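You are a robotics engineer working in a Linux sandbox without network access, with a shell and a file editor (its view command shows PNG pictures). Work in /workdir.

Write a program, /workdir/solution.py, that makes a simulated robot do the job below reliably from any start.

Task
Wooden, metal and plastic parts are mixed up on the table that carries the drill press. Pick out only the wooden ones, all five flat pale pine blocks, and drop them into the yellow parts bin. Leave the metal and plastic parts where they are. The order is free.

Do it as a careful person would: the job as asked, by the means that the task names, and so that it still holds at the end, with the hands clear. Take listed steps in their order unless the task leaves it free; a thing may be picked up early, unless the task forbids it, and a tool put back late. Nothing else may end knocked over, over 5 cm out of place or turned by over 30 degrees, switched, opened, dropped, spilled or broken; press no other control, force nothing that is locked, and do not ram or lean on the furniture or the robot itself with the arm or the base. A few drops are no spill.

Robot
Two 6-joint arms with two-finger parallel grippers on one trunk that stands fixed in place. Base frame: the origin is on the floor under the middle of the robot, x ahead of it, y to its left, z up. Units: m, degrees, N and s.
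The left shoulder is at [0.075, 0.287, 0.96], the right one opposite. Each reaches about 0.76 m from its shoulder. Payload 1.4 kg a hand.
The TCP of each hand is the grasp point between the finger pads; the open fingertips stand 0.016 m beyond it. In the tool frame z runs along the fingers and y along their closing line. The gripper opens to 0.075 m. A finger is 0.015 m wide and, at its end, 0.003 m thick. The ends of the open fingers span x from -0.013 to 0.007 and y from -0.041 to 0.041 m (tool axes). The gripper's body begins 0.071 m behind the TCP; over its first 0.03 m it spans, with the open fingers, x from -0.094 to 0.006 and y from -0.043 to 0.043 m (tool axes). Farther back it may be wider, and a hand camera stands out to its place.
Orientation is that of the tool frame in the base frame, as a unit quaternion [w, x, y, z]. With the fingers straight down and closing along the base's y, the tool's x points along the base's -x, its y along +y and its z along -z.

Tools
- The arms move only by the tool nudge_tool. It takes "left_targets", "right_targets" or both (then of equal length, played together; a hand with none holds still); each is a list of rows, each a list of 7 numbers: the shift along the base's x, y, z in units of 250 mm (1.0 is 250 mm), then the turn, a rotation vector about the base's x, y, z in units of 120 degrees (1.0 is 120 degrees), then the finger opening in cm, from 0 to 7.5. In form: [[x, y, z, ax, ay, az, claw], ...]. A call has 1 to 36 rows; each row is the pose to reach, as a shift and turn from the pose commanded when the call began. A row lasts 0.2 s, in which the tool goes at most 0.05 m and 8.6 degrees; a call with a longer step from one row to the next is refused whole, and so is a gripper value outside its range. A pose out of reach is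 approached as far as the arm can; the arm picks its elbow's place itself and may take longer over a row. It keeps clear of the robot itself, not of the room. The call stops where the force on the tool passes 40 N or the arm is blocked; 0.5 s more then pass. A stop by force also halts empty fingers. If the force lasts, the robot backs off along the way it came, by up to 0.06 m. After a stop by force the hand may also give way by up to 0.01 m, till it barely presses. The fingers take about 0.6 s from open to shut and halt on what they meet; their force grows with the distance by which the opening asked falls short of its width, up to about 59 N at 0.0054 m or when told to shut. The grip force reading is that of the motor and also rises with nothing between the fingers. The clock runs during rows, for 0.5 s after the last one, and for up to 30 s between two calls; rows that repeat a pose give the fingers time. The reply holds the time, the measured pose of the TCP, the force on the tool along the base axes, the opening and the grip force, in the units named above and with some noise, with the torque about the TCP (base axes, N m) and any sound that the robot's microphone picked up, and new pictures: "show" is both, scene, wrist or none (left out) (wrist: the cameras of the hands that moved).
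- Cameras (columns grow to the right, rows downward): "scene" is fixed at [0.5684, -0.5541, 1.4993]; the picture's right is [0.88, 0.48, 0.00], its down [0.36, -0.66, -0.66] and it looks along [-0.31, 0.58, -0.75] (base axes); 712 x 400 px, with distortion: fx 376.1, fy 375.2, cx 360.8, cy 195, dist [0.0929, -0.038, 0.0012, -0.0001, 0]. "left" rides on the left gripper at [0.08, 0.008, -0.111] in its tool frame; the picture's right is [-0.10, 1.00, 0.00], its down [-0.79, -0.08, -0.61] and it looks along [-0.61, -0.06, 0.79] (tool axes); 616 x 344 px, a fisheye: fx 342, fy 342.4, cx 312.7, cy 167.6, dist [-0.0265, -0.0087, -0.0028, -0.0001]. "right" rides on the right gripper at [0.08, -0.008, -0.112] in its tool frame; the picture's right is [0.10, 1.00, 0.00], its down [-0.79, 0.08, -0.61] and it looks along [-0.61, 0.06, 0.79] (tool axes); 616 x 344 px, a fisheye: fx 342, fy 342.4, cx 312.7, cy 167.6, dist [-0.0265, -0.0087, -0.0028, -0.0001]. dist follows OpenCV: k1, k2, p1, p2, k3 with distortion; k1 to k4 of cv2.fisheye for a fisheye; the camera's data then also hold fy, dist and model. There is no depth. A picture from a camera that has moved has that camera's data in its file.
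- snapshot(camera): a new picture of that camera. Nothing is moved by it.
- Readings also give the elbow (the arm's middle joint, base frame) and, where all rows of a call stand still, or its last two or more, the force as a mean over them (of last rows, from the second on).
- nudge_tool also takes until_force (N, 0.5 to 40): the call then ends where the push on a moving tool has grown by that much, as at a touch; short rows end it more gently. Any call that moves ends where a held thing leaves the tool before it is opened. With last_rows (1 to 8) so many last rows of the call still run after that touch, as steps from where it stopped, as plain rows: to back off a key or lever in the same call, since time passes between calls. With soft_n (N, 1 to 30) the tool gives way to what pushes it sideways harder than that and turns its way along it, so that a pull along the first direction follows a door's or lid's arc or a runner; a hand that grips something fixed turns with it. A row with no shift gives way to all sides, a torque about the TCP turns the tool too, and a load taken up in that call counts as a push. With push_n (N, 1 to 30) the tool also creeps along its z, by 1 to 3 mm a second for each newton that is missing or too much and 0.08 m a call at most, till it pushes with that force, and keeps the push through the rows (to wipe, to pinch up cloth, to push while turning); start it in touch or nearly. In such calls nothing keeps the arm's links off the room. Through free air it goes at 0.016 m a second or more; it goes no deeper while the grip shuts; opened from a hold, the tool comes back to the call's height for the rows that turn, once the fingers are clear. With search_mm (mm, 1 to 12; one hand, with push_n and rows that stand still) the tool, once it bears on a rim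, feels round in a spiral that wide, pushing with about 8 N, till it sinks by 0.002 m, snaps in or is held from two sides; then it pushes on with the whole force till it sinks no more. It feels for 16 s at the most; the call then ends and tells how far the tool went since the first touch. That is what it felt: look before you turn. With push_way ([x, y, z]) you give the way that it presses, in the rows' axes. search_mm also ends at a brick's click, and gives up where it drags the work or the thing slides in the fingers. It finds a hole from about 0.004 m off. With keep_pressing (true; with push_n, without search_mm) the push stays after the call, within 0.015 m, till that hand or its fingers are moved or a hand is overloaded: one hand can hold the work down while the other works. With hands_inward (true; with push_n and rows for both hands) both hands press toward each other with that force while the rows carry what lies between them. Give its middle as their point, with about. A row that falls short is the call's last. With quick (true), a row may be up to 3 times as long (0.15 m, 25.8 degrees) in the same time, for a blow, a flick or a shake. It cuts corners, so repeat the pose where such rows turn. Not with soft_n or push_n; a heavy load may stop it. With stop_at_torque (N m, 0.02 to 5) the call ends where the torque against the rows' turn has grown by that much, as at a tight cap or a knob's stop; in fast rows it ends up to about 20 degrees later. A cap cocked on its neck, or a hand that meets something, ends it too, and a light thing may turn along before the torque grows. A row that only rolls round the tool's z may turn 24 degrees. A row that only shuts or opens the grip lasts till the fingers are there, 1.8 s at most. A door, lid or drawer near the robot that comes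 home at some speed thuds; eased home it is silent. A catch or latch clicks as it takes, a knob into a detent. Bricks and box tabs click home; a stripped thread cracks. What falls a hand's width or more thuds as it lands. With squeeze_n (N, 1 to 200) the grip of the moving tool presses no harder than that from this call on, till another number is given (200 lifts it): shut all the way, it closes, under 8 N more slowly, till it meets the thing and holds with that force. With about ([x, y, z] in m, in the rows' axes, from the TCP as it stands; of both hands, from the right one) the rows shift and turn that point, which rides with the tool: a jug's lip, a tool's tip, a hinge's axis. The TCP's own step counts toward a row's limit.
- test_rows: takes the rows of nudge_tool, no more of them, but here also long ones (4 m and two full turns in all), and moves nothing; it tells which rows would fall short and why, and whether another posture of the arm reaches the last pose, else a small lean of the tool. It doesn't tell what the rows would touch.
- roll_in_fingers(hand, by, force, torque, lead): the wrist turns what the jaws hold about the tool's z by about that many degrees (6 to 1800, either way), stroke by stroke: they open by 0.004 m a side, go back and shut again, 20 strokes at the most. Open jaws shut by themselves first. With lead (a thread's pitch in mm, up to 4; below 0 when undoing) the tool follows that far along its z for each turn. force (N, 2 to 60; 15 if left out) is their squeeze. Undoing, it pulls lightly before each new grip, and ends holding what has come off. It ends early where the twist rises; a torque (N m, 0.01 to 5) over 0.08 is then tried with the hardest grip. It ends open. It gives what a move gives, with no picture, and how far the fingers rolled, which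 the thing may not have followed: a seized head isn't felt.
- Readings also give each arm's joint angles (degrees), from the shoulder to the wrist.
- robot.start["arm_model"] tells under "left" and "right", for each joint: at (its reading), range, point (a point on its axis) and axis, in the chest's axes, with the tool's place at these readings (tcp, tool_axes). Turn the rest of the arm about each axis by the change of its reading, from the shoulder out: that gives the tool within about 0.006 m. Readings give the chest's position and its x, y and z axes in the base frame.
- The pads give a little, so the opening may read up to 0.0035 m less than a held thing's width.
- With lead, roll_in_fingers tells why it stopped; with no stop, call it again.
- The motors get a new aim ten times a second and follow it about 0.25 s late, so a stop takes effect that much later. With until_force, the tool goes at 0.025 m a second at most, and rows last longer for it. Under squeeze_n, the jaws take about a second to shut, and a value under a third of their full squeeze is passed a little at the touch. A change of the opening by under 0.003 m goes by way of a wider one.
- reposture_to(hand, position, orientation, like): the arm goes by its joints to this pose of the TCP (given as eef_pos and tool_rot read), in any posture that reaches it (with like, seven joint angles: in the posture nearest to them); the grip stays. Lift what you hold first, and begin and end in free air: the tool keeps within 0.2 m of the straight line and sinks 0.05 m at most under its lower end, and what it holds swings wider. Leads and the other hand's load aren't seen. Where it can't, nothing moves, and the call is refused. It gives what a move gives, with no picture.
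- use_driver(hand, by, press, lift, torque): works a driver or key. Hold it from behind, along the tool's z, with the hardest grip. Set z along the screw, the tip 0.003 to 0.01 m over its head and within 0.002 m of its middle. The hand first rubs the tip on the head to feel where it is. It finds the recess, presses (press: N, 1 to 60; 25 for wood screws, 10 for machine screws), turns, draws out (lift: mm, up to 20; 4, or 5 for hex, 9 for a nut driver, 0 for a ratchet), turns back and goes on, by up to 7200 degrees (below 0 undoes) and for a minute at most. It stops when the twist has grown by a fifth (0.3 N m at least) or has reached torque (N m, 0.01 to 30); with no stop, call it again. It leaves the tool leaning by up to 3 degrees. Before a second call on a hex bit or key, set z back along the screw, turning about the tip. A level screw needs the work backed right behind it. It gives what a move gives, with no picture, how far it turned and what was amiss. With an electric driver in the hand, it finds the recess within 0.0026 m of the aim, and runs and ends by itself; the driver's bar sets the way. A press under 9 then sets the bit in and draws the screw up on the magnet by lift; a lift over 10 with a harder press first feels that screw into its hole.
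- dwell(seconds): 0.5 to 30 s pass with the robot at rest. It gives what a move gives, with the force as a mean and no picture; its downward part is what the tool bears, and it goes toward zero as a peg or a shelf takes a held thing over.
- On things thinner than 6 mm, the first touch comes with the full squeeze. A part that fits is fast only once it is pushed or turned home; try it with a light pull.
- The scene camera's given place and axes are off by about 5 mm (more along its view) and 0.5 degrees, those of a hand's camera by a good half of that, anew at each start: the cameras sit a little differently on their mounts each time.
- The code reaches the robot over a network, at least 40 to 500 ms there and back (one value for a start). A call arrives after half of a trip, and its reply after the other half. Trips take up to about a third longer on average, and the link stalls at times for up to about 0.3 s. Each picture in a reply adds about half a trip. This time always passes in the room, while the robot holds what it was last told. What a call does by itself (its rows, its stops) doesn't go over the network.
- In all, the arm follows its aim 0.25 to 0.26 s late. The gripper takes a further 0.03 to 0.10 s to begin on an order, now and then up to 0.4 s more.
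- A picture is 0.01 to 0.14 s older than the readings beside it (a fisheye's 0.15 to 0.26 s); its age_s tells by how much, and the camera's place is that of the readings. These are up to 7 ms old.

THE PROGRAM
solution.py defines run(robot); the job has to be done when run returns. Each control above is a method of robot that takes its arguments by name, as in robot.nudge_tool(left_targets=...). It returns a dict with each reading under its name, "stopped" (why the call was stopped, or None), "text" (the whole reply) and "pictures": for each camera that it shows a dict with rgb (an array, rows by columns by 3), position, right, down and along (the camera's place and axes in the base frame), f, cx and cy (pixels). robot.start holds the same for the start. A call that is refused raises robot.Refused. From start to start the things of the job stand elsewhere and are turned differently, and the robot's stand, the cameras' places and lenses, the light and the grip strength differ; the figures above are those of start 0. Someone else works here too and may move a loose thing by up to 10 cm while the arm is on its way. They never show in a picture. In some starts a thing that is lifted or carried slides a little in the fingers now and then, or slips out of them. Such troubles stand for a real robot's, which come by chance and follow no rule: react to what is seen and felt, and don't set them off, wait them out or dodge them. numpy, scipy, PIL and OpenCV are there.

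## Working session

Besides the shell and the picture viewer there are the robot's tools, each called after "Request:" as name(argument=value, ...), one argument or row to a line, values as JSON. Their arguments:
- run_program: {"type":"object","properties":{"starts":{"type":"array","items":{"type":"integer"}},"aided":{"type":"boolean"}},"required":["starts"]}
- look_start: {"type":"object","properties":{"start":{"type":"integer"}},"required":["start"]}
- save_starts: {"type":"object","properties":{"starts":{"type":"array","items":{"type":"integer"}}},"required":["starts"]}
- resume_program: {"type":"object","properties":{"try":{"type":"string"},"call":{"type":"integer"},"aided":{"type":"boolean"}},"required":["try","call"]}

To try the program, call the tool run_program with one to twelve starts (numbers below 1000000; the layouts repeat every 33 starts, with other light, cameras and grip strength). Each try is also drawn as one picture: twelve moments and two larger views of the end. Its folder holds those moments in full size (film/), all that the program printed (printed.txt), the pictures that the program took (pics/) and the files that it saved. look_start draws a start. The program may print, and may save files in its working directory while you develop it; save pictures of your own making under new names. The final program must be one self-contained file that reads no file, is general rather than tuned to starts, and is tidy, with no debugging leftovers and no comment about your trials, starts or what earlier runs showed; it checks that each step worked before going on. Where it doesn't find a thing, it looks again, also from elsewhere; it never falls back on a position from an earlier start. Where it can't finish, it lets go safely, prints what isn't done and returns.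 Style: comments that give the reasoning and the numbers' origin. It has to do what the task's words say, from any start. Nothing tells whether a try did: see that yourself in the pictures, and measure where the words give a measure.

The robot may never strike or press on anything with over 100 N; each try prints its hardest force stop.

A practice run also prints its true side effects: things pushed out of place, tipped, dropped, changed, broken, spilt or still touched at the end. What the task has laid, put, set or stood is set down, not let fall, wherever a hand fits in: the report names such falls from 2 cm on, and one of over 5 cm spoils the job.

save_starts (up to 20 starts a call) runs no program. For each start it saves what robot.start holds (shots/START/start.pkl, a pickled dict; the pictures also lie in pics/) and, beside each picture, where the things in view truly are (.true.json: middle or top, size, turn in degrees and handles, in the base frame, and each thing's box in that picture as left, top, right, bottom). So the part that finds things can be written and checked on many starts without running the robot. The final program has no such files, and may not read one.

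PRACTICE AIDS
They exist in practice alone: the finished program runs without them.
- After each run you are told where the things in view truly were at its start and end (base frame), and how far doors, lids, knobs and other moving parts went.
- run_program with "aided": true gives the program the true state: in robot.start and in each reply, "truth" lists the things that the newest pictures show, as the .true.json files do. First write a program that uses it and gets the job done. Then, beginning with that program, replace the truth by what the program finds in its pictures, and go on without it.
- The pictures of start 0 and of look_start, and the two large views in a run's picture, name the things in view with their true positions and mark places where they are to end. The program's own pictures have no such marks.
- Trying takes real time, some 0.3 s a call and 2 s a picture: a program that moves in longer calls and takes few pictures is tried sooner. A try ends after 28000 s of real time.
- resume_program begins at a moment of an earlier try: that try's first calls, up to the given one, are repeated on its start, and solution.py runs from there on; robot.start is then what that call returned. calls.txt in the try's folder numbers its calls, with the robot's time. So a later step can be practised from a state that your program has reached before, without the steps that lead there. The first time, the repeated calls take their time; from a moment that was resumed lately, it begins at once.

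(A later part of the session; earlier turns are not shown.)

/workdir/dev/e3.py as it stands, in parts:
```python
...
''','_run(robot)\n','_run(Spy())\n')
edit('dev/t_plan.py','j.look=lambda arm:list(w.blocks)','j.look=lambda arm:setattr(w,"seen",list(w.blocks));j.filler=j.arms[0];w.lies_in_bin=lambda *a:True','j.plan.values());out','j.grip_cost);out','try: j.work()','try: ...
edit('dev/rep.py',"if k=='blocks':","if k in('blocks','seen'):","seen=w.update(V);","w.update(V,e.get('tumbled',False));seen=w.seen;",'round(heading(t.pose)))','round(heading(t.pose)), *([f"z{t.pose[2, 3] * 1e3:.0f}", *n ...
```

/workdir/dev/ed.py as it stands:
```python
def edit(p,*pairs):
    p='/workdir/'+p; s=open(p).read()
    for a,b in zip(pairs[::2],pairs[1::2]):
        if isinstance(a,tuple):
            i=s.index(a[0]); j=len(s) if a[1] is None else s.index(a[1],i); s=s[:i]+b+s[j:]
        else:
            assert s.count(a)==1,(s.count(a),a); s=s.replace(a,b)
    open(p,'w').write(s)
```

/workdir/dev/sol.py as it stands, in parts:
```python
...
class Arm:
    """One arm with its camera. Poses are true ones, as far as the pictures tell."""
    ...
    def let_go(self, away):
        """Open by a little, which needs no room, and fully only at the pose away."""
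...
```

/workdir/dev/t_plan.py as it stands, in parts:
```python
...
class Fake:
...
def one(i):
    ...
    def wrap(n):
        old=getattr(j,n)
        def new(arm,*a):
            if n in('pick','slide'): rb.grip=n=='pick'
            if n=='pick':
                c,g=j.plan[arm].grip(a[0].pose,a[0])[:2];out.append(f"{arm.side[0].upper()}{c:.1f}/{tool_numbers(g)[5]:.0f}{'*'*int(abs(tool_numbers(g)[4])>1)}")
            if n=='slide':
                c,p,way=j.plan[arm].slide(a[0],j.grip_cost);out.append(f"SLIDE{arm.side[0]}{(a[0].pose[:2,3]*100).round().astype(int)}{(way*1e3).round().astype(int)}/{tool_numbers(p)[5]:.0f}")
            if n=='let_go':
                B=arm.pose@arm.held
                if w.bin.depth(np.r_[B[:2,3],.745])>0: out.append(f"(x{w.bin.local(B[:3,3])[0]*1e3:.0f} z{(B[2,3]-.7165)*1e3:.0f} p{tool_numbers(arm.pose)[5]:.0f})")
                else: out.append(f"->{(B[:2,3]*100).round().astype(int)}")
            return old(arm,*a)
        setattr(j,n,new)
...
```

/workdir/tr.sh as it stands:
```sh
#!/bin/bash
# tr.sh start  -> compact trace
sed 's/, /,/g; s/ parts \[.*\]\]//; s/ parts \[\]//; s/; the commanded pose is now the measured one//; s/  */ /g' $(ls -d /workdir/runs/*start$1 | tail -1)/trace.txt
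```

```bash
cd /workdir/dev; python - <<'E'
from ed import edit
edit('dev/t_plan.py',"        old=getattr(j,n)\n","        old=getattr(j,n,Arm.let_go)\n","wrap(n)\n    for p","wrap(n)\n    for a in j.arms: a.let_go=lambda away,a=a:j.let_go(a,away)\n    for p")
E
export OPENBLAS_NUM_THREADS=1; python t_plan.py
```

```text
0: L0.2/-0 (x-53 z2 p-0) L0.5/-12 (x46 z2 p-12) L0.5/-36 (x-53 z51 p12) R0.1/-24 ->[43 -4] L0.0/-12 (x46 z26 p-6) R0.0/-12 ->[43 -4] L0.0/-12 (x-53 z40 p-12) calls 139 7s Done: all five blocks are in the bin. | 
1: L0.4/-0 (x-53 z11 p-12) L1.0/-24 (x46 z19 p-0) R0.3/12 ->[47 -8] L0.1/-24 (x-53 z21 p-24) R0.1/-24 ->[47 -8] L0.1/-24 (x46 z38 p-0) SLIDEr[ 39 -19][ 32 -15]/-0 R0.1/-12 ->[47 -6] L0.1/-24 (x-53 z40 p-24) calls 172 8s Done: all five blocks are in the bin. | 
2: L0.2/-0 (x-53 z2 p-0) L0.7/-24 (x46 z20 p-12) R0.1/-0 ->[ 41 -12] L0.1/-24 (x-53 z21 p-24) R0.0/-12 ->[43 -4] L0.0/-12 (x46 z26 p-6) SLIDEr[53 -7][-70  -7]/15 L0.7/12* (x-53 z40 p12) calls 154 8s Done: all five blocks are in the bin. | 
3: SLIDEl[33  2][ 18 -30]/-0 L0.1/-12 (x-53 z2 p-12) L0.7/-12 (x46 z2 p-12) L0.8/-36* (x-53 z51 p12) SLIDEl[46 -2][-48  14]/-0 L0.1/-0 (x46 z26 p-6) R0.0/-12 ->[ 37 -10] L0.0/-12 (x-53 z40 p-12) calls 148 9s Done: all five blocks are in the bin. | 
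4: SLIDEr[36  0][ 16 -31]/-0 L0.2/-12 (x-53 z2 p-12) L0.7/-24 (x46 z11 p-24) R0.8/-36 ->[41 -6] L0.0/-12 (x-53 z21 p-12) R0.7/-36 ->[41 -6] L0.0/-12 (x46 z43 p-30) R0.0/-12 ->[39 -8] L0.0/-12 (x-53 z40 p-12) calls 171 7s Done: all five blocks are in the bin. | 
5: L0.4/-0 (x-53 z2 p-0) L0.9/-12* (x46 z16 p-6) L0.5/-12 (x-53 z21 p-12) R0.3/-36 ->[43 -2] L0.0/-12 (x46 z26 p-6) R0.0/-12 ->[43 -4] L0.0/-12 (x-53 z40 p-12) calls 138 6s Done: all five blocks are in the bin. | 
6: L0.4/-0 (x-53 z7 p6) L0.3/-36 (x46 z19 p-12) L0.6/-24* (x-53 z49 p18) L0.6/-36 (x46 z30 p-24) R0.3/-36 ->[39 -8] L0.0/-12 (x-53 z65 p24) calls 120 6s Done: all five blocks are in the bin. | 
7: L0.4/-0 (x-53 z11 p-12) L0.6/-36 (x46 z19 p-12) L1.0/-24 (x-53 z21 p-24) R0.5/-0* ->[ 37 -10] L0.0/-12 (x46 z26 p-6) R0.4/-0 ->[ 37 -10] L0.0/-12 (x-53 z40 p-12) calls 139 7s Done: all five blocks are in the bin. | 
8: L0.4/-0 (x-53 z11 p-12) L0.3/12 (x46 z2 p12) L0.1/-24 (x-53 z21 p-24) R0.2/-24 ->[37 -8] L0.0/-12 (x46 z34 p6) R0.3/12 ->[37 -8] L0.0/-12 (x-53 z40 p-12) calls 139 6s Done: all five blocks are in the bin. | 
9: L1.1/-12* (x-53 z7 p-18) R0.5/-0 ->[41 -6] L0.4/-12 (x46 z20 p-0) L1.1/-36 (x-53 z21 p-36) R0.0/-12 ->[ 43 -12] L0.1/-24 (x46 z38 p-0) R0.3/12 ->[ 43 -12] L0.1/-24 (x-53 z40 p-24) calls 157 8s Done: all five blocks are in the bin. | 
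10: SLIDEr[39 -3][ -1 -20]/-0 L0.5/-12* (x-53 z7 p-18) R0.0/-12 ->[41 -8] L0.1/-24 (x46 z19 p-0) R0.0/-12 ->[ 43 -10] L0.1/-24 (x-53 z21 p-24) R0.0/-12 ->[ 43 -10] L0.1/-24 (x46 z38 p-0) SLIDEr[54 -9][-69 -11]/15 R0.3/-36 ->[41 -8] L0.1/-24 (x-53 z40 p-24) calls 206 11s Done: all five blocks are in the bin. | 
11: L0.8/-0* (x-53 z2 p-0) L0.5/-36 (x46 z11 p-24) L0.8/-24 (x-53 z21 p-24) R0.0/-12 ->[45 -2] L0.0/-12 (x46 z26 p-18) R0.2/-24 ->[45 -2] L0.0/-12 (x-53 z40 p-12) calls 139 7s Done: all five blocks are in the bin. | 
12: L0.1/-24 (x-53 z2 p-24) L0.8/-24 (x46 z23 p-24) R0.8/-0* ->[43 -4] L0.0/-12 (x-53 z21 p-12) R0.0/-12 ->[43 -4] L0.0/-12 (x46 z30 p-24) SLIDEr[ 55 -16][-63  31]/15 L0.3/-36 (x-53 z40 p-36) calls 154 8s Done: all five blocks are in the bin. | 
13: L0.2/-0 (x-53 z2 p-0) L0.7/-24 (x46 z7 p-18) R0.3/-36 ->[ 43 -10] L0.1/-24 (x-53 z21 p-24) SLIDEr[53 -3][-44  23]/15 L0.4/0* (x46 z38 p-24) R0.0/-12 ->[ 43 -12] L0.1/-24 (x-53 z40 p-24) calls 155 10s Done: all five blocks are in the bin. | 
14: L0.7/-36* (x-53 z7 p-30) L0.5/-12 (x46 z2 p-12) SLIDEl[38  6][ 33 -37]/-0 L0.1/-24 (x-53 z21 p-24) L1.1/-36* (x46 z35 p-30) R0.0/-12 ->[43 -4] L0.0/-12 (x-53 z40 p-12) calls 133 7s Done: all five blocks are in the bin. | 
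15: L0.3/-36 (x-53 z27 p-0) L1.2/-12* (x46 z2 p-12) L0.9/-36* (x-53 z21 p-36) R0.0/-12 ->[47 -6] L0.1/-24 (x46 z26 p-18) SLIDEr[ 57 -12][-18 -47]/15 R0.3/-36 ->[47 -8] L0.1/-24 (x-53 z40 p-24) calls 154 7s Done: all five blocks are in the bin. | 
16: L1.3/-24* (x-53 z2 p-24) L0.8/-24 (x46 z20 p-12) L1.9/-36* (x-53 z21 p-36) R0.0/-12 ->[47 -2] L0.1/-24 (x46 z26 p-18) R1.1/24* ->[47 -6] L0.1/-24 (x-53 z40 p-24) calls 138 6s Done: all five blocks are in the bin. | 
17: L0.4/-12* (x-53 z2 p-12) L0.3/-36 (x46 z19 p-12) L0.7/-24 (x-53 z26 p-18) L1.2/-36* (x46 z35 p-30) R0.0/-12 ->[ 41 -12] L0.1/-24 (x-53 z65 p12) calls 119 5s Done: all five blocks are in the bin. | 
18: L0.8/-0 (x-53 z2 p-0) L0.3/-36 (x46 z11 p-24) SLIDEr[51 -4][-29 -40]/-0 L0.1/-24 (x-53 z21 p-24) R0.0/-12 ->[ 43 -10] L0.1/-24 (x46 z30 p-24) SLIDEr[ 55 -26][-20   1]/-0 R0.1/-24 ->[ 43 -12] L0.1/-24 (x-53 z40 p-24) calls 169 8s Done: all five blocks are in the bin. | 
19: L0.3/-36 (x-53 z7 p-30) L1.2/-0* (x46 z16 p-6) L1.3/-36 (x-53 z21 p-36) R0.3/-36 ->[43 -4] L0.0/-12 (x46 z26 p-6) R0.0/-12 ->[ 41 -12] L0.1/-24 (x-53 z40 p-24) calls 138 6s Done: all five blocks are in the bin. | 
```

Request:
run_program(
  starts=[106,109,114,115],
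)

```text
start 106: the program ran to its end; ended at 383 s after 226 calls; force stops 0; side effects: near bin was pushed out of place; picture: runs/012_start106/film.png
truly, at the start (base frame, m): pine blank middle [0.318, -0.292, 0.709], turned -180.0 degrees; parts bin middle [0.398, 0.106, 0.745], turned -53.0 degrees; pine blank middle [0.35, -0.077, 0.709], turned 93.0 degrees; pine blank middle [0.35, -0.177, 0.709], turned 85.0 degrees; pine blank middle [0.467, -0.252, 0.709], turned 151.0 degrees; pine blank middle [0.462, -0.135, 0.709], turned -3.0 degrees; sprocket middle [0.28, -0.227, 0.707], turned 90.0 degrees; battery connector middle [0.28, -0.127, 0.708], turned 90.0 degrees; wheel hub middle [0.57, -0.307, 0.709], turned 90.0 degrees; drill bit middle [0.65, -0.09, 1.209], turned to 0.0 degrees (shut 0.0, open 360.0)
truly, at the end (base frame, m): pine blank middle [0.418, 0.223, 0.751], turned -162.0 degrees; parts bin middle [0.365, 0.206, 0.745], turned -71.0 degrees; pine blank middle [0.419, 0.223, 0.713], turned -157.0 degrees; pine blank middle [0.419, 0.228, 0.732], turned -162.0 degrees; pine blank middle [0.324, 0.189, 0.732], turned -162.0 degrees; pine blank middle [0.333, 0.189, 0.713], turned 19.0 degrees; drill press plug middle [0.34, 0.505, 0.772], turned 0.0 degrees; sprocket middle [0.28, -0.227, 0.707], turned 90.0 degrees; drill press cord middle [0.479, 0.355, 0.706]; belt sander plug middle [0.58, 0.505, 0.772], turned 0.0 degrees; battery connector middle [0.28, -0.127, 0.708], turned 90.0 degrees; wheel hub middle [0.57, -0.307, 0.709], turned 90.0 degrees
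truly, parts that move: drill bit turns from 0 (shut) to 360 (open) degrees: 0 at the start, 0 to 0 on the way, 0 at the end; sanding disc turns from 0 (shut) to 360 (open) degrees: 0 at the start, 0 to 0 on the way, 0 at the end
Setback: a block is no longer where it was.
Setback: a block is not seen where it was let go.
Done: all five blocks are in the bin.
cpu 26 looks 48

start 109: the program ran to its end; ended at 499 s after 314 calls; force stops 0; side effects: none; picture: runs/012_start109/film.png
truly, at the start (base frame, m): pine blank middle [0.4, -0.276, 0.709], turned 90.0 degrees; parts bin middle [0.421, 0.09, 0.745], turned -87.0 degrees; pine blank middle [0.389, -0.032, 0.709], turned -2.0 degrees; pine blank middle [0.426, -0.155, 0.709], turned 59.0 degrees; pine blank middle [0.504, -0.291, 0.709], turned 77.0 degrees; pine blank middle [0.535, -0.089, 0.709], turned 69.0 degrees; sprocket middle [0.33, -0.226, 0.707], turned 90.0 degrees; battery connector middle [0.33, -0.126, 0.708], turned 90.0 degrees; wheel hub middle [0.62, -0.306, 0.709], turned 90.0 degrees
truly, at the end (base frame, m): pine blank middle [0.476, 0.095, 0.732], turned -177.0 degrees; parts bin middle [0.421, 0.09, 0.745], turned -87.0 degrees; pine blank middle [0.379, 0.09, 0.713], turned 2.0 degrees; pine blank middle [0.375, 0.089, 0.732], turned 3.0 degrees; pine blank middle [0.479, 0.089, 0.751], turned -177.0 degrees; drill press plug middle [0.39, 0.505, 0.772], turned 0.0 degrees; sprocket middle [0.33, -0.226, 0.707], turned 90.0 degrees; drill press cord middle [0.529, 0.355, 0.706]; battery connector middle [0.33, -0.126, 0.708], turned 90.0 degrees; belt sander plug middle [0.63, 0.505, 0.772], turned 0.0 degrees
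truly, parts that move: drill bit turns from 0 (shut) to 360 (open) degrees: 0 at the start, 0 to 0 on the way, 0 at the end
Setback: a block is no longer where it was.
Done: all five blocks are in the bin.
cpu 34 looks 59

start 114: the program ran to its end; ended at 307 s after 202 calls; force stops 0; side effects: none; picture: runs/012_start114/film.png
truly, at the start (base frame, m): pine blank middle [0.4, -0.247, 0.709], turned 8.0 degrees; parts bin middle [0.49, 0.175, 0.745], turned 90.0 degrees; pine blank middle [0.408, 0.044, 0.709], turned -178.0 degrees; pine blank middle [0.45, -0.085, 0.709], turned 85.0 degrees; pine blank middle [0.575, -0.119, 0.709], turned 69.0 degrees; pine blank middle [0.558, 0.022, 0.709], turned -162.0 degrees; battery connector middle [0.38, -0.035, 0.708], turned 90.0 degrees; sprocket middle [0.38, -0.135, 0.707], turned 90.0 degrees
truly, at the end (base frame, m): pine blank middle [0.432, 0.18, 0.751], turned -5.0 degrees; parts bin middle [0.49, 0.175, 0.745], turned 90.0 degrees; pine blank middle [0.434, 0.176, 0.732], turned -177.0 degrees; pine blank middle [0.531, 0.173, 0.713], turned 180.0 degrees; pine blank middle [0.538, 0.178, 0.732], turned 2.0 degrees; pine blank middle [0.439, 0.175, 0.713], turned -180.0 degrees; drill press plug middle [0.44, 0.555, 0.772], turned 0.0 degrees; sprocket middle [0.38, -0.135, 0.707], turned 90.0 degrees; drill press cord middle [0.579, 0.405, 0.706]; vacuum cleaner power button middle [-0.064, -0.48, 0.72], slid to -0.0 (shut 0.0, open 0.002)
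truly, parts that move: vacuum cleaner power button slides from 0 (shut) to 2 (open) mm: -0 at the start, -0 to -0 on the way, -0 at the end
Setback: a block is not seen where it was let go.
Setback: a block is no longer where it was.
Done: all five blocks are in the bin.
cpu 27 looks 43

start 115: the program ran to its end; ended at 231 s after 153 calls; force stops 0; side effects: none; picture: runs/012_start115/film.png
truly, at the start (base frame, m): pine blank middle [0.459, -0.187, 0.709], turned 102.0 degrees; parts bin middle [0.49, 0.184, 0.745], turned 90.0 degrees; pine blank middle [0.391, 0.051, 0.709], turned -14.0 degrees; pine blank middle [0.45, -0.076, 0.709], turned 85.0 degrees; pine blank middle [0.556, -0.096, 0.709], turned 103.0 degrees; pine blank middle [0.563, 0.051, 0.709], turned 174.0 degrees; sprocket middle [0.38, -0.126, 0.707], turned 90.0 degrees; battery connector middle [0.38, -0.026, 0.708], turned 90.0 degrees
truly, at the end (base frame, m): pine blank middle [0.536, 0.181, 0.732], turned 178.0 degrees; parts bin middle [0.49, 0.184, 0.745], turned 90.0 degrees; pine blank middle [0.44, 0.181, 0.713], turned 1.0 degrees; pine blank middle [0.531, 0.18, 0.713], turned -179.0 degrees; pine blank middle [0.437, 0.177, 0.751], turned 161.0 degrees; pine blank middle [0.436, 0.183, 0.732], turned -180.0 degrees; drill press plug middle [0.44, 0.555, 0.772], turned 0.0 degrees; sprocket middle [0.38, -0.126, 0.707], turned 90.0 degrees; drill press cord middle [0.579, 0.405, 0.706]
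truly, parts that move: vacuum cleaner power button slides from 0 (shut) to 2 (open) mm: -0 at the start, -0 to -0 on the way, -0 at the end
Setback: a block is not seen where it was let go.
Done: all five blocks are in the bin.
cpu 20 looks 33
```

```bash
cd /workdir; ./tr.sh 106 | cut -c1-200 | sed -n 1,125p
```

```text
 look 0 corr [-1. 1.5 -1.4 -0.8 -2. 0.5] seen [(461,-253,150),(312,-291,-1),(345,-176,85),(457,-135,-4),(346,-75,92)] kept [] marks [(392,103,-143)]
SURVEY []
 7.0 l n24 at [269,409,1000,0,0,0] lag [-1,-1,-1] F [-4.1,-0.7,-2.0] w 0.075 
 10.2 r n12 at [331,-202,981,24,0,-27] lag [1,-2,0] F [2.6,1.4,2.2] w 0.075 
 look 1 corr [-1.4 -4.1 -3.2 -0.5 0.5 0. ] seen [(458,-136,-4)] kept [(461,-253,150),(312,-291,-1),(345,-176,85),(346,-75,92)] marks [(392,106,-144),(647,22,89)]
PICK ['left',(346,-75,92)]
 14.4 r n12 at [268,-407,998,0,0,0] lag [-2,3,-3] F [-2.8,1.6,-2.3] w 0.075 
 19.4 l n21 at [344,-29,823,-88,0,0] lag [-1,1,4] F [-3.7,4.7,0.1] w 0.075 
 look 2 corr [-5. -1. -4.5 -0.1 0.1 1. ] seen [(344,-176,85),(345,-76,92)] kept [(458,-136,-4),(461,-253,150),(312,-291,-1)] marks [(395,106,-144),(647,22,89)]
 22.4 l n 7 at [344,-49,758,-88,0,0] lag [0,2,3] F [-1.4,3.3,0.8] w 0.075 
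 look 3 corr [-1.1 0.4 -1. 0.1 0.1 0.1] seen [(346,-76,92),(345,-176,85)] kept [(458,-136,-4),(461,-253,150),(312,-291,-1)] marks [(395,106,-144),(647,22,89)]
 24.4 l n 2 at [343,-49,749,-88,0,0] lag [-1,2,4] F [-2.9,5.2,0.4] w 0.075 
 25.6 l n 2 at [346,-53,741,-88,0,-1] lag [0,1,5] F [-1.6,3.6,1.7] w 0.075 
 26.7 l n 2 at [347,-54,735,-88,0,-1] lag [2,-1,7] F [-0.2,1.1,1.3] w 0.075 
 27.9 l n 2 at [345,-51,725,-88,0,0] lag [2,0,6] F [0.5,0.0,1.2] w 0.075 
 29.1 l n 2 at [345,-51,719,-88,0,0] lag [2,0,6] F [-0.9,1.1,1.7] w 0.075 
 31.0 l n 2 at [345,-51,718,-88,0,0] lag [2,0,5] F [-3.2,4.4,2.3] w 0.0593 
 32.5 l n 4 at [342,-48,746,-88,-1,1] lag [-2,3,-9] F [1.6,-1.3,-1.8] w 0.0593 
 look 4 corr [ 0. -0.3 0.6 -0.2 -0.1 -0.1] seen [(458,-134,-4)] kept [(345,-176,85),(461,-253,150),(312,-291,-1)] marks [(395,105,-144),(647,22,89)] held [-25. -0. 8.8] 1
STORE ['left']
 40.2 l n28 at [409,118,839,36,0,-12] lag [-1,2,1] F [-5.0,3.3,-0.7] w 0.0593 
 look 5 corr [ 0.6 -0.7 -1.9 0.1 -0.1 0. ] seen [] kept [(458,-134,-4),(345,-176,85),(461,-253,150),(312,-291,-1)] marks [(395,106,-144),(647,22,89)] held [-25.3 0.2 9. ] 4
 42.2 l n 2 at [414,115,824,36,0,-12] lag [2,-1,5] F [1.1,-0.4,1.7] w 0.0593 
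 43.4 l n 2 at [410,118,802,36,0,-12] lag [0,-1,3] F [0.4,-0.2,0.5] w 0.0593 
 44.5 l n 2 at [413,118,786,36,0,-12] lag [0,-3,4] F [-1.6,0.2,0.4] w 0.0593 
 45.7 l n 2 at [415,121,769,36,0,-12] lag [1,-1,3] F [-0.1,-0.1,1.1] w 0.0593 
 46.9 l n 2 at [416,120,752,36,0,-12] lag [1,-2,4] F [0.3,0.6,1.3] w 0.0593 
 48.0 l n 2 at [416,122,734,36,0,-12] lag [1,-1,3] F [0.6,-0.1,1.1] w 0.0593 
 49.4 l n 2 at [417,121,734,36,-1,-12] lag [2,-1,3] F [0.6,-1.2,1.1] w 0.0693 
 51.6 l n 7 at [406,120,835,36,1,-12] lag [-4,3,-6] F [-0.4,1.0,-2.5] w 0.0693 
 52.8 l n 2 at [406,119,835,36,1,-12] lag [-3,2,-5] F [0.5,0.3,-2.2] w 0.075 
 look 6 corr [ 2.9 1.8 -0.2 0.2 -0.3 0. ] seen [] kept [(458,-134,-4),(345,-176,85),(461,-253,150),(312,-291,-1)] marks [(392,103,-144),(647,22,89)]
PICK ['left',(458,-134,-4)]
 57.8 l n17 at [375,-132,826,-3,-1,-36] lag [-1,-3,6] F [-1.2,1.6,1.3] w 0.075 
 look 7 corr [-0.9 -1.4 0.1 -0.1 -0.2 -0.4] seen [(460,-136,-4),(462,-253,150)] kept [(345,-176,85),(312,-291,-1)] marks [(390,106,-145),(647,22,89)]
 61.0 l n 8 at [452,-136,760,-4,0,-36] lag [0,0,5] F [-4.5,7.1,1.5] w 0.075 
 61.9 l n 1 at [453,-137,756,-4,0,-36] lag [1,-1,4] F [-6.4,7.7,2.6] w 0.075 
 look 8 corr [-2. 0.3 -0.8 0.2 -0. -0.2] seen [(464,-253,150),(457,-64,1)] kept [(345,-176,85),(312,-291,-1)] marks [(390,106,-145),(647,22,89)]
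SETBACK ('a block is no longer where it was',)
PICK ['left',(457,-64,1)]
 65.8 l n11 at [374,-64,815,1,0,-35] lag [0,1,-4] F [1.2,-0.9,-0.9] w 0.075 
 look 9 corr [ 0.9 0.2 1.2 -0.1 -0.4 0.2] seen [(463,-252,151),(455,-62,1)] kept [(345,-176,85),(312,-291,-1)] marks [(392,104,-144),(647,22,89)]
 69.0 l n 8 at [448,-64,762,1,0,-37] lag [1,-2,6] F [0.2,-0.3,0.5] w 0.075 
 70.0 l n 1 at [447,-64,758,1,0,-36] lag [1,-4,8] F [-1.1,0.8,0.8] w 0.075 
 look 10 corr [-0.6 -0.9 -1.1 0.1 0.3 -0.1] seen [(456,-62,1)] kept [(463,-252,151),(345,-176,85),(312,-291,-1)] marks [(391,104,-144),(647,22,89)]
 72.0 l n 2 at [445,-62,746,1,0,-35] lag [-1,-2,5] F [-3.4,4.1,3.7] w 0.075 
 73.1 l n 2 at [448,-64,741,1,0,-36] lag [-1,-4,7] F [-0.4,-0.4,1.8] w 0.075 
 74.3 l n 2 at [450,-64,735,1,0,-36] lag [1,-4,8] F [-0.5,0.1,1.8] w 0.075 
 75.5 l n 2 at [449,-63,727,1,0,-36] lag [2,-4,7] F [0.0,-0.6,0.9] w 0.075 
 76.7 l n 2 at [447,-61,717,1,0,-36] lag [0,-2,5] F [-3.3,3.4,3.5] w 0.0749 
 78.5 l n 2 at [448,-62,718,1,0,-36] lag [2,-3,6] F [0.8,-1.4,1.3] w 0.0591 
 80.1 l n 4 at [444,-59,745,1,1,-35] lag [-4,4,-10] F [1.2,0.7,-2.3] w 0.0591 
 look 11 corr [-0. 0. 1.8 0.1 -0.1 0. ] seen [] kept [(463,-252,151),(345,-176,85),(312,-291,-1)] marks [(616,292,-133),(647,22,89)] held [-1.5 -0.2 11.2] -36
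STORE ['left']
 88.4 l n31 at [633,313,840,34,0,-30] lag [-1,1,2] F [-9.5,0.9,-1.1] w 0.0591 
 look 12 corr [0. 0. 0. 0. 0. 0.] seen [] kept [(463,-252,151),(345,-176,85),(312,-291,-1)] marks [(616,292,-133),(647,22,89)] held [ 1.7 -0.2 14.7] -38
 90.0 l n 1 at [634,311,844,35,0,-30] lag [-1,0,1] F [7.6,0.0,1.4] w 0.0591 
 91.2 l n 2 at [636,312,828,35,0,-30] lag [-1,-2,5] F [-11.2,0.2,-0.5] w 0.0591 
 92.4 l n 2 at [638,315,806,35,0,-30] lag [-1,-3,5] F [0.9,0.3,2.0] w 0.0591 
 93.5 l n 2 at [641,320,786,35,0,-30] lag [0,-1,5] F [-2.4,-0.1,1.8] w 0.0588 
 94.7 l n 2 at [637,320,762,35,1,-29] lag [-5,-2,0] F [-7.2,-0.8,0.4] w 0.0588 
 96.5 l n 2 at [637,320,764,35,1,-29] lag [-5,-2,2] F [-6.2,-0.6,0.7] w 0.0688 
 98.5 l n 6 at [631,313,834,35,1,-29] lag [-3,1,-11] F [8.0,-0.8,-2.0] w 0.0688 
 99.7 l n 2 at [631,313,835,35,0,-29] lag [-3,1,-10] F [-0.7,-0.2,-2.1] w 0.0748 
 look 13 corr [0. 0. 0. 0. 0. 0.] seen [] kept [(463,-252,151),(345,-176,85),(312,-291,-1)] marks [(616,292,-133),(647,22,89)]
SETBACK ('a block is not seen where it was let go',)
FIND_AGAIN []
 103.8 l n13 at [539,322,871,0,0,-9] lag [-3,-2,-9] F [0.2,0.1,-1.8] w 0.0748 
 look 14 corr [-1.2 1.2 -0.6 0.1 0.1 -0. ] seen [] kept [(463,-252,151),(345,-176,85),(312,-291,-1)] marks [(617,291,-133),(647,22,89)]
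 106.7 l n 6 at [516,329,876,0,0,-9] lag [-1,-1,-4] F [11.8,0.4,1.4] w 0.0748 
 look 15 corr [ 0. -0. 0.1 0.1 -0. 0. ] seen [(634,324,38)] kept [(463,-252,151),(345,-176,85),(312,-291,-1)] marks [(365,204,-162),(647,22,89)]
PICK ['left',(634,324,38)]
 111.4 l n12 at [508,293,777,37,-1,-24] lag [2,0,7] F [0.2,0.6,1.2] w 0.0748 
 look 16 corr [ 1.1 -1.1 1.4 0.2 -0.3 0.2] seen [(636,324,38)] kept [(463,-252,151),(345,-176,85),(312,-291,-1)] marks [(362,205,-162),(647,22,89)]
 115.2 l n11 at [615,306,762,38,0,-24] lag [2,-1,6] F [-3.9,0.4,0.9] w 0.0748 
 116.3 l n 1 at [614,306,758,38,0,-24] lag [3,-2,7] F [6.8,-0.7,-0.1] w 0.0748 
 look 17 corr [-0.7 -0.7 -3.9 0.3 -0.3 0.1] seen [(636,325,37)] kept [(463,-252,151),(345,-176,85),(312,-291,-1)] marks [(362,205,-162),(647,22,89)]
 118.2 l n 2 at [613,306,748,38,0,-25] lag [3,-2,8] F [2.5,-0.5,2.2] w 0.0748 
 119.3 l n 2 at [610,308,736,37,1,-23] lag [0,-1,4] F [-2.1,0.5,-0.1] w 0.0748 
 120.5 l n 2 at [614,308,732,37,0,-24] lag [2,-1,5] F [2.2,-0.5,1.3] w 0.0748 
 121.7 l n 2 at [613,308,727,37,0,-24] lag [2,-1,7] F [-2.2,-0.2,0.7] w 0.0748 
 122.9 l n 2 at [612,308,721,37,0,-24] lag [1,-1,8] F [4.3,-0.2,3.0] w 0.0747 
 124.8 l n 2 at [615,307,720,37,0,-24] lag [3,-2,8] F [-3.7,0.2,2.8] w 0.0594 
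 126.3 l n 4 at [607,306,741,37,1,-22] lag [-7,-1,-15] F [1.1,0.1,-3.3] w 0.0594 
 look 18 corr [0. 0. 0. 0. 0. 0.] seen [] kept [(463,-252,151),(345,-176,85),(312,-291,-1)] marks [(362,205,-162),(647,22,89)] held [-21.9 -0.1 21.3] -26
 128.2 l n 2 at [601,306,765,37,1,-21] lag [-5,0,-12] F [1.6,-0.3,-2.0] w 0.0594 
STORE ['left']
 133.1 l n18 at [321,192,869,19,1,6] lag [2,1,-2] F [3.9,-0.7,-1.1] w 0.0594 
 look 19 corr [ 0.6 -0. -1.2 -0.2 -0.2 0.7] seen [(343,-177,85)] kept [(463,-252,151),(312,-291,-1)] marks [(364,206,-161),(647,22,89)] held [-21.1 0.1 20. ] -27
 135.1 l n 2 at [320,190,857,19,0,5] lag [3,1,4] F [0.4,0.9,1.6] w 0.0594 
 136.3 l n 2 at [314,189,831,19,0,6] lag [3,1,1] F [-0.2,-0.2,0.5] w 0.0594 
 137.4 l n 2 at [312,188,816,19,0,6] lag [3,0,1] F [0.5,-0.4,1.6] w 0.0594 
 138.6 l n 2 at [308,188,799,19,0,6] lag [2,1,1] F [0.3,0.4,0.8] w 0.0594 
 139.8 l n 2 at [306,187,782,19,0,6] lag [2,1,2] F [0.2,0.3,0.7] w 0.0594 
 140.9 l n 2 at [303,184,764,19,0,6] lag [2,0,2] F [0.3,0.3,1.3] w 0.0594 
 142.3 l n 2 at [302,184,764,18,0,6] lag [1,0,2] F [0.1,0.0,1.7] w 0.0694 
 144.5 l n 7 at [318,190,868,19,0,6] lag [-3,-1,-2] F [4.8,-1.1,-0.5] w 0.0694 
 145.9 l n 2 at [318,191,868,19,0,7] lag [-3,0,-2] F [-1.1,-0.5,-1.8] w 0.075 
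 look 20 corr [-0.8 -0.5 -0.2 -0.1 0. -0.1] seen [(343,-177,85)] kept [(463,-252,151),(312,-291,-1)] marks [(365,207,-161),(647,22,89)]
PICK ['left',(343,-177,85)]
 153.3 l n28 at [350,-117,824,-94,0,-36] lag [2,-1,4] F [-4.2,3.4,-0.1] w 0.075 
 look 21 corr [-0.2 0.5 -0.7 0.4 -0.4 0.3] seen [(462,-252,150),(312,-292,0),(345,-176,85)] kept [] marks [(365,207,-161),(647,22,89)]
 156.5 l n 8 at [344,-191,762,-95,0,-36] lag [0,-1,6] F [-3.5,5.7,1.0] w 0.075 
 157.5 l n 1 at [344,-190,756,-95,0,-36] lag [0,0,5] F [-4.5,6.8,1.5] w 0.075 
 look 22 corr [-0.8 0.3 -1.2 0.4 -0.1 0. ] seen [(462,-253,150),(346,-176,85)] kept [(312,-292,0)] marks [(365,207,-161),(647,22,89)]
 159.4 l n 2 at [343,-189,746,-95,0,-35] lag [-1,1,5] F [-2.6,5.3,1.6] w 0.075 
 160.6 l n 2 at [346,-192,743,-95,0,-36] lag [1,-1,8] F [-3.4,3.8,1.7] w 0.075 
 161.7 l n 2 at [346,-193,735,-95,0,-36] lag [2,-2,7] F [-1.3,1.6,1.8] w 0.075 
 162.9 l n 2 at [345,-191,727,-95,0,-36] lag [2,-2,7] F [-2.1,1.6,1.9] w 0.075 
 164.1 l n 2 at [344,-191,721,-95,0,-36] lag [2,-3,9] F [-0.1,0.2,1.2] w 0.075 
 165.9 l n 2 at [344,-192,721,-96,0,-36] lag [1,-3,8] F [-1.5,1.9,1.3] w 0.0591 
 167.5 l n 4 at [342,-188,747,-96,-1,-35] lag [-3,3,-9] F [2.0,-1.8,-2.6] w 0.0591 
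 look 23 corr [0. 0. 0. 0. 0. 0.] seen [] kept [(462,-253,150),(312,-292,0)] marks [(365,207,-161),(647,22,89)] held [17.5 0.1 -2. ] -34
STORE ['left']
 174.8 l n27 at [405,221,828,18,1,-35] lag [-5,-1,-8] F [0.1,-0.2,-2.3] w 0.0591 
 look 24 corr [ 0.4 -1.2 1.1 -0.1 0.1 0.3] seen [] kept [(462,-253,150),(312,-292,0)] marks [(364,207,-162),(647,22,89)] held [20.4 -0.9 -5.3] -37
 176.5 l n 1 at [411,224,834,19,0,-36] lag [-6,0,-7] F [1.9,-1.9,-2.8] w 0.0591 
 177.7 l n 2 at [422,224,827,19,-1,-37] lag [1,0,3] F [0.3,-1.2,1.6] w 0.0591 
 178.8 l n 2 at [420,227,797,18,0,-36] lag [0,0,2] F [-2.1,0.6,1.4] w 0.0591 
 180.1 l n 2 at [424,227,781,19,0,-36] lag [0,0,1] F [1.2,-1.0,1.2] w 0.0591 
 181.2 l n 2 at [429,228,764,18,0,-36] lag [0,-1,0] F [0.4,-0.6,1.0] w 0.0591 
 182.4 l n 2 at [428,232,744,18,0,-35] lag [-5,1,-2] F [-3.4,-0.3,2.3] w 0.0591 
 183.8 l n 2 at [432,231,746,18,0,-36] lag [-2,0,0] F [-3.1,0.3,0.7] w 0.0691 
 185.8 l n 6 at [410,225,827,17,0,-35] lag [-3,1,-6] F [0.8,1.0,-1.9] w 0.0691 
 187.2 l n 2 at [410,225,829,18,1,-35] lag [-3,2,-5] F [0.1,0.3,-2.3] w 0.075 
```

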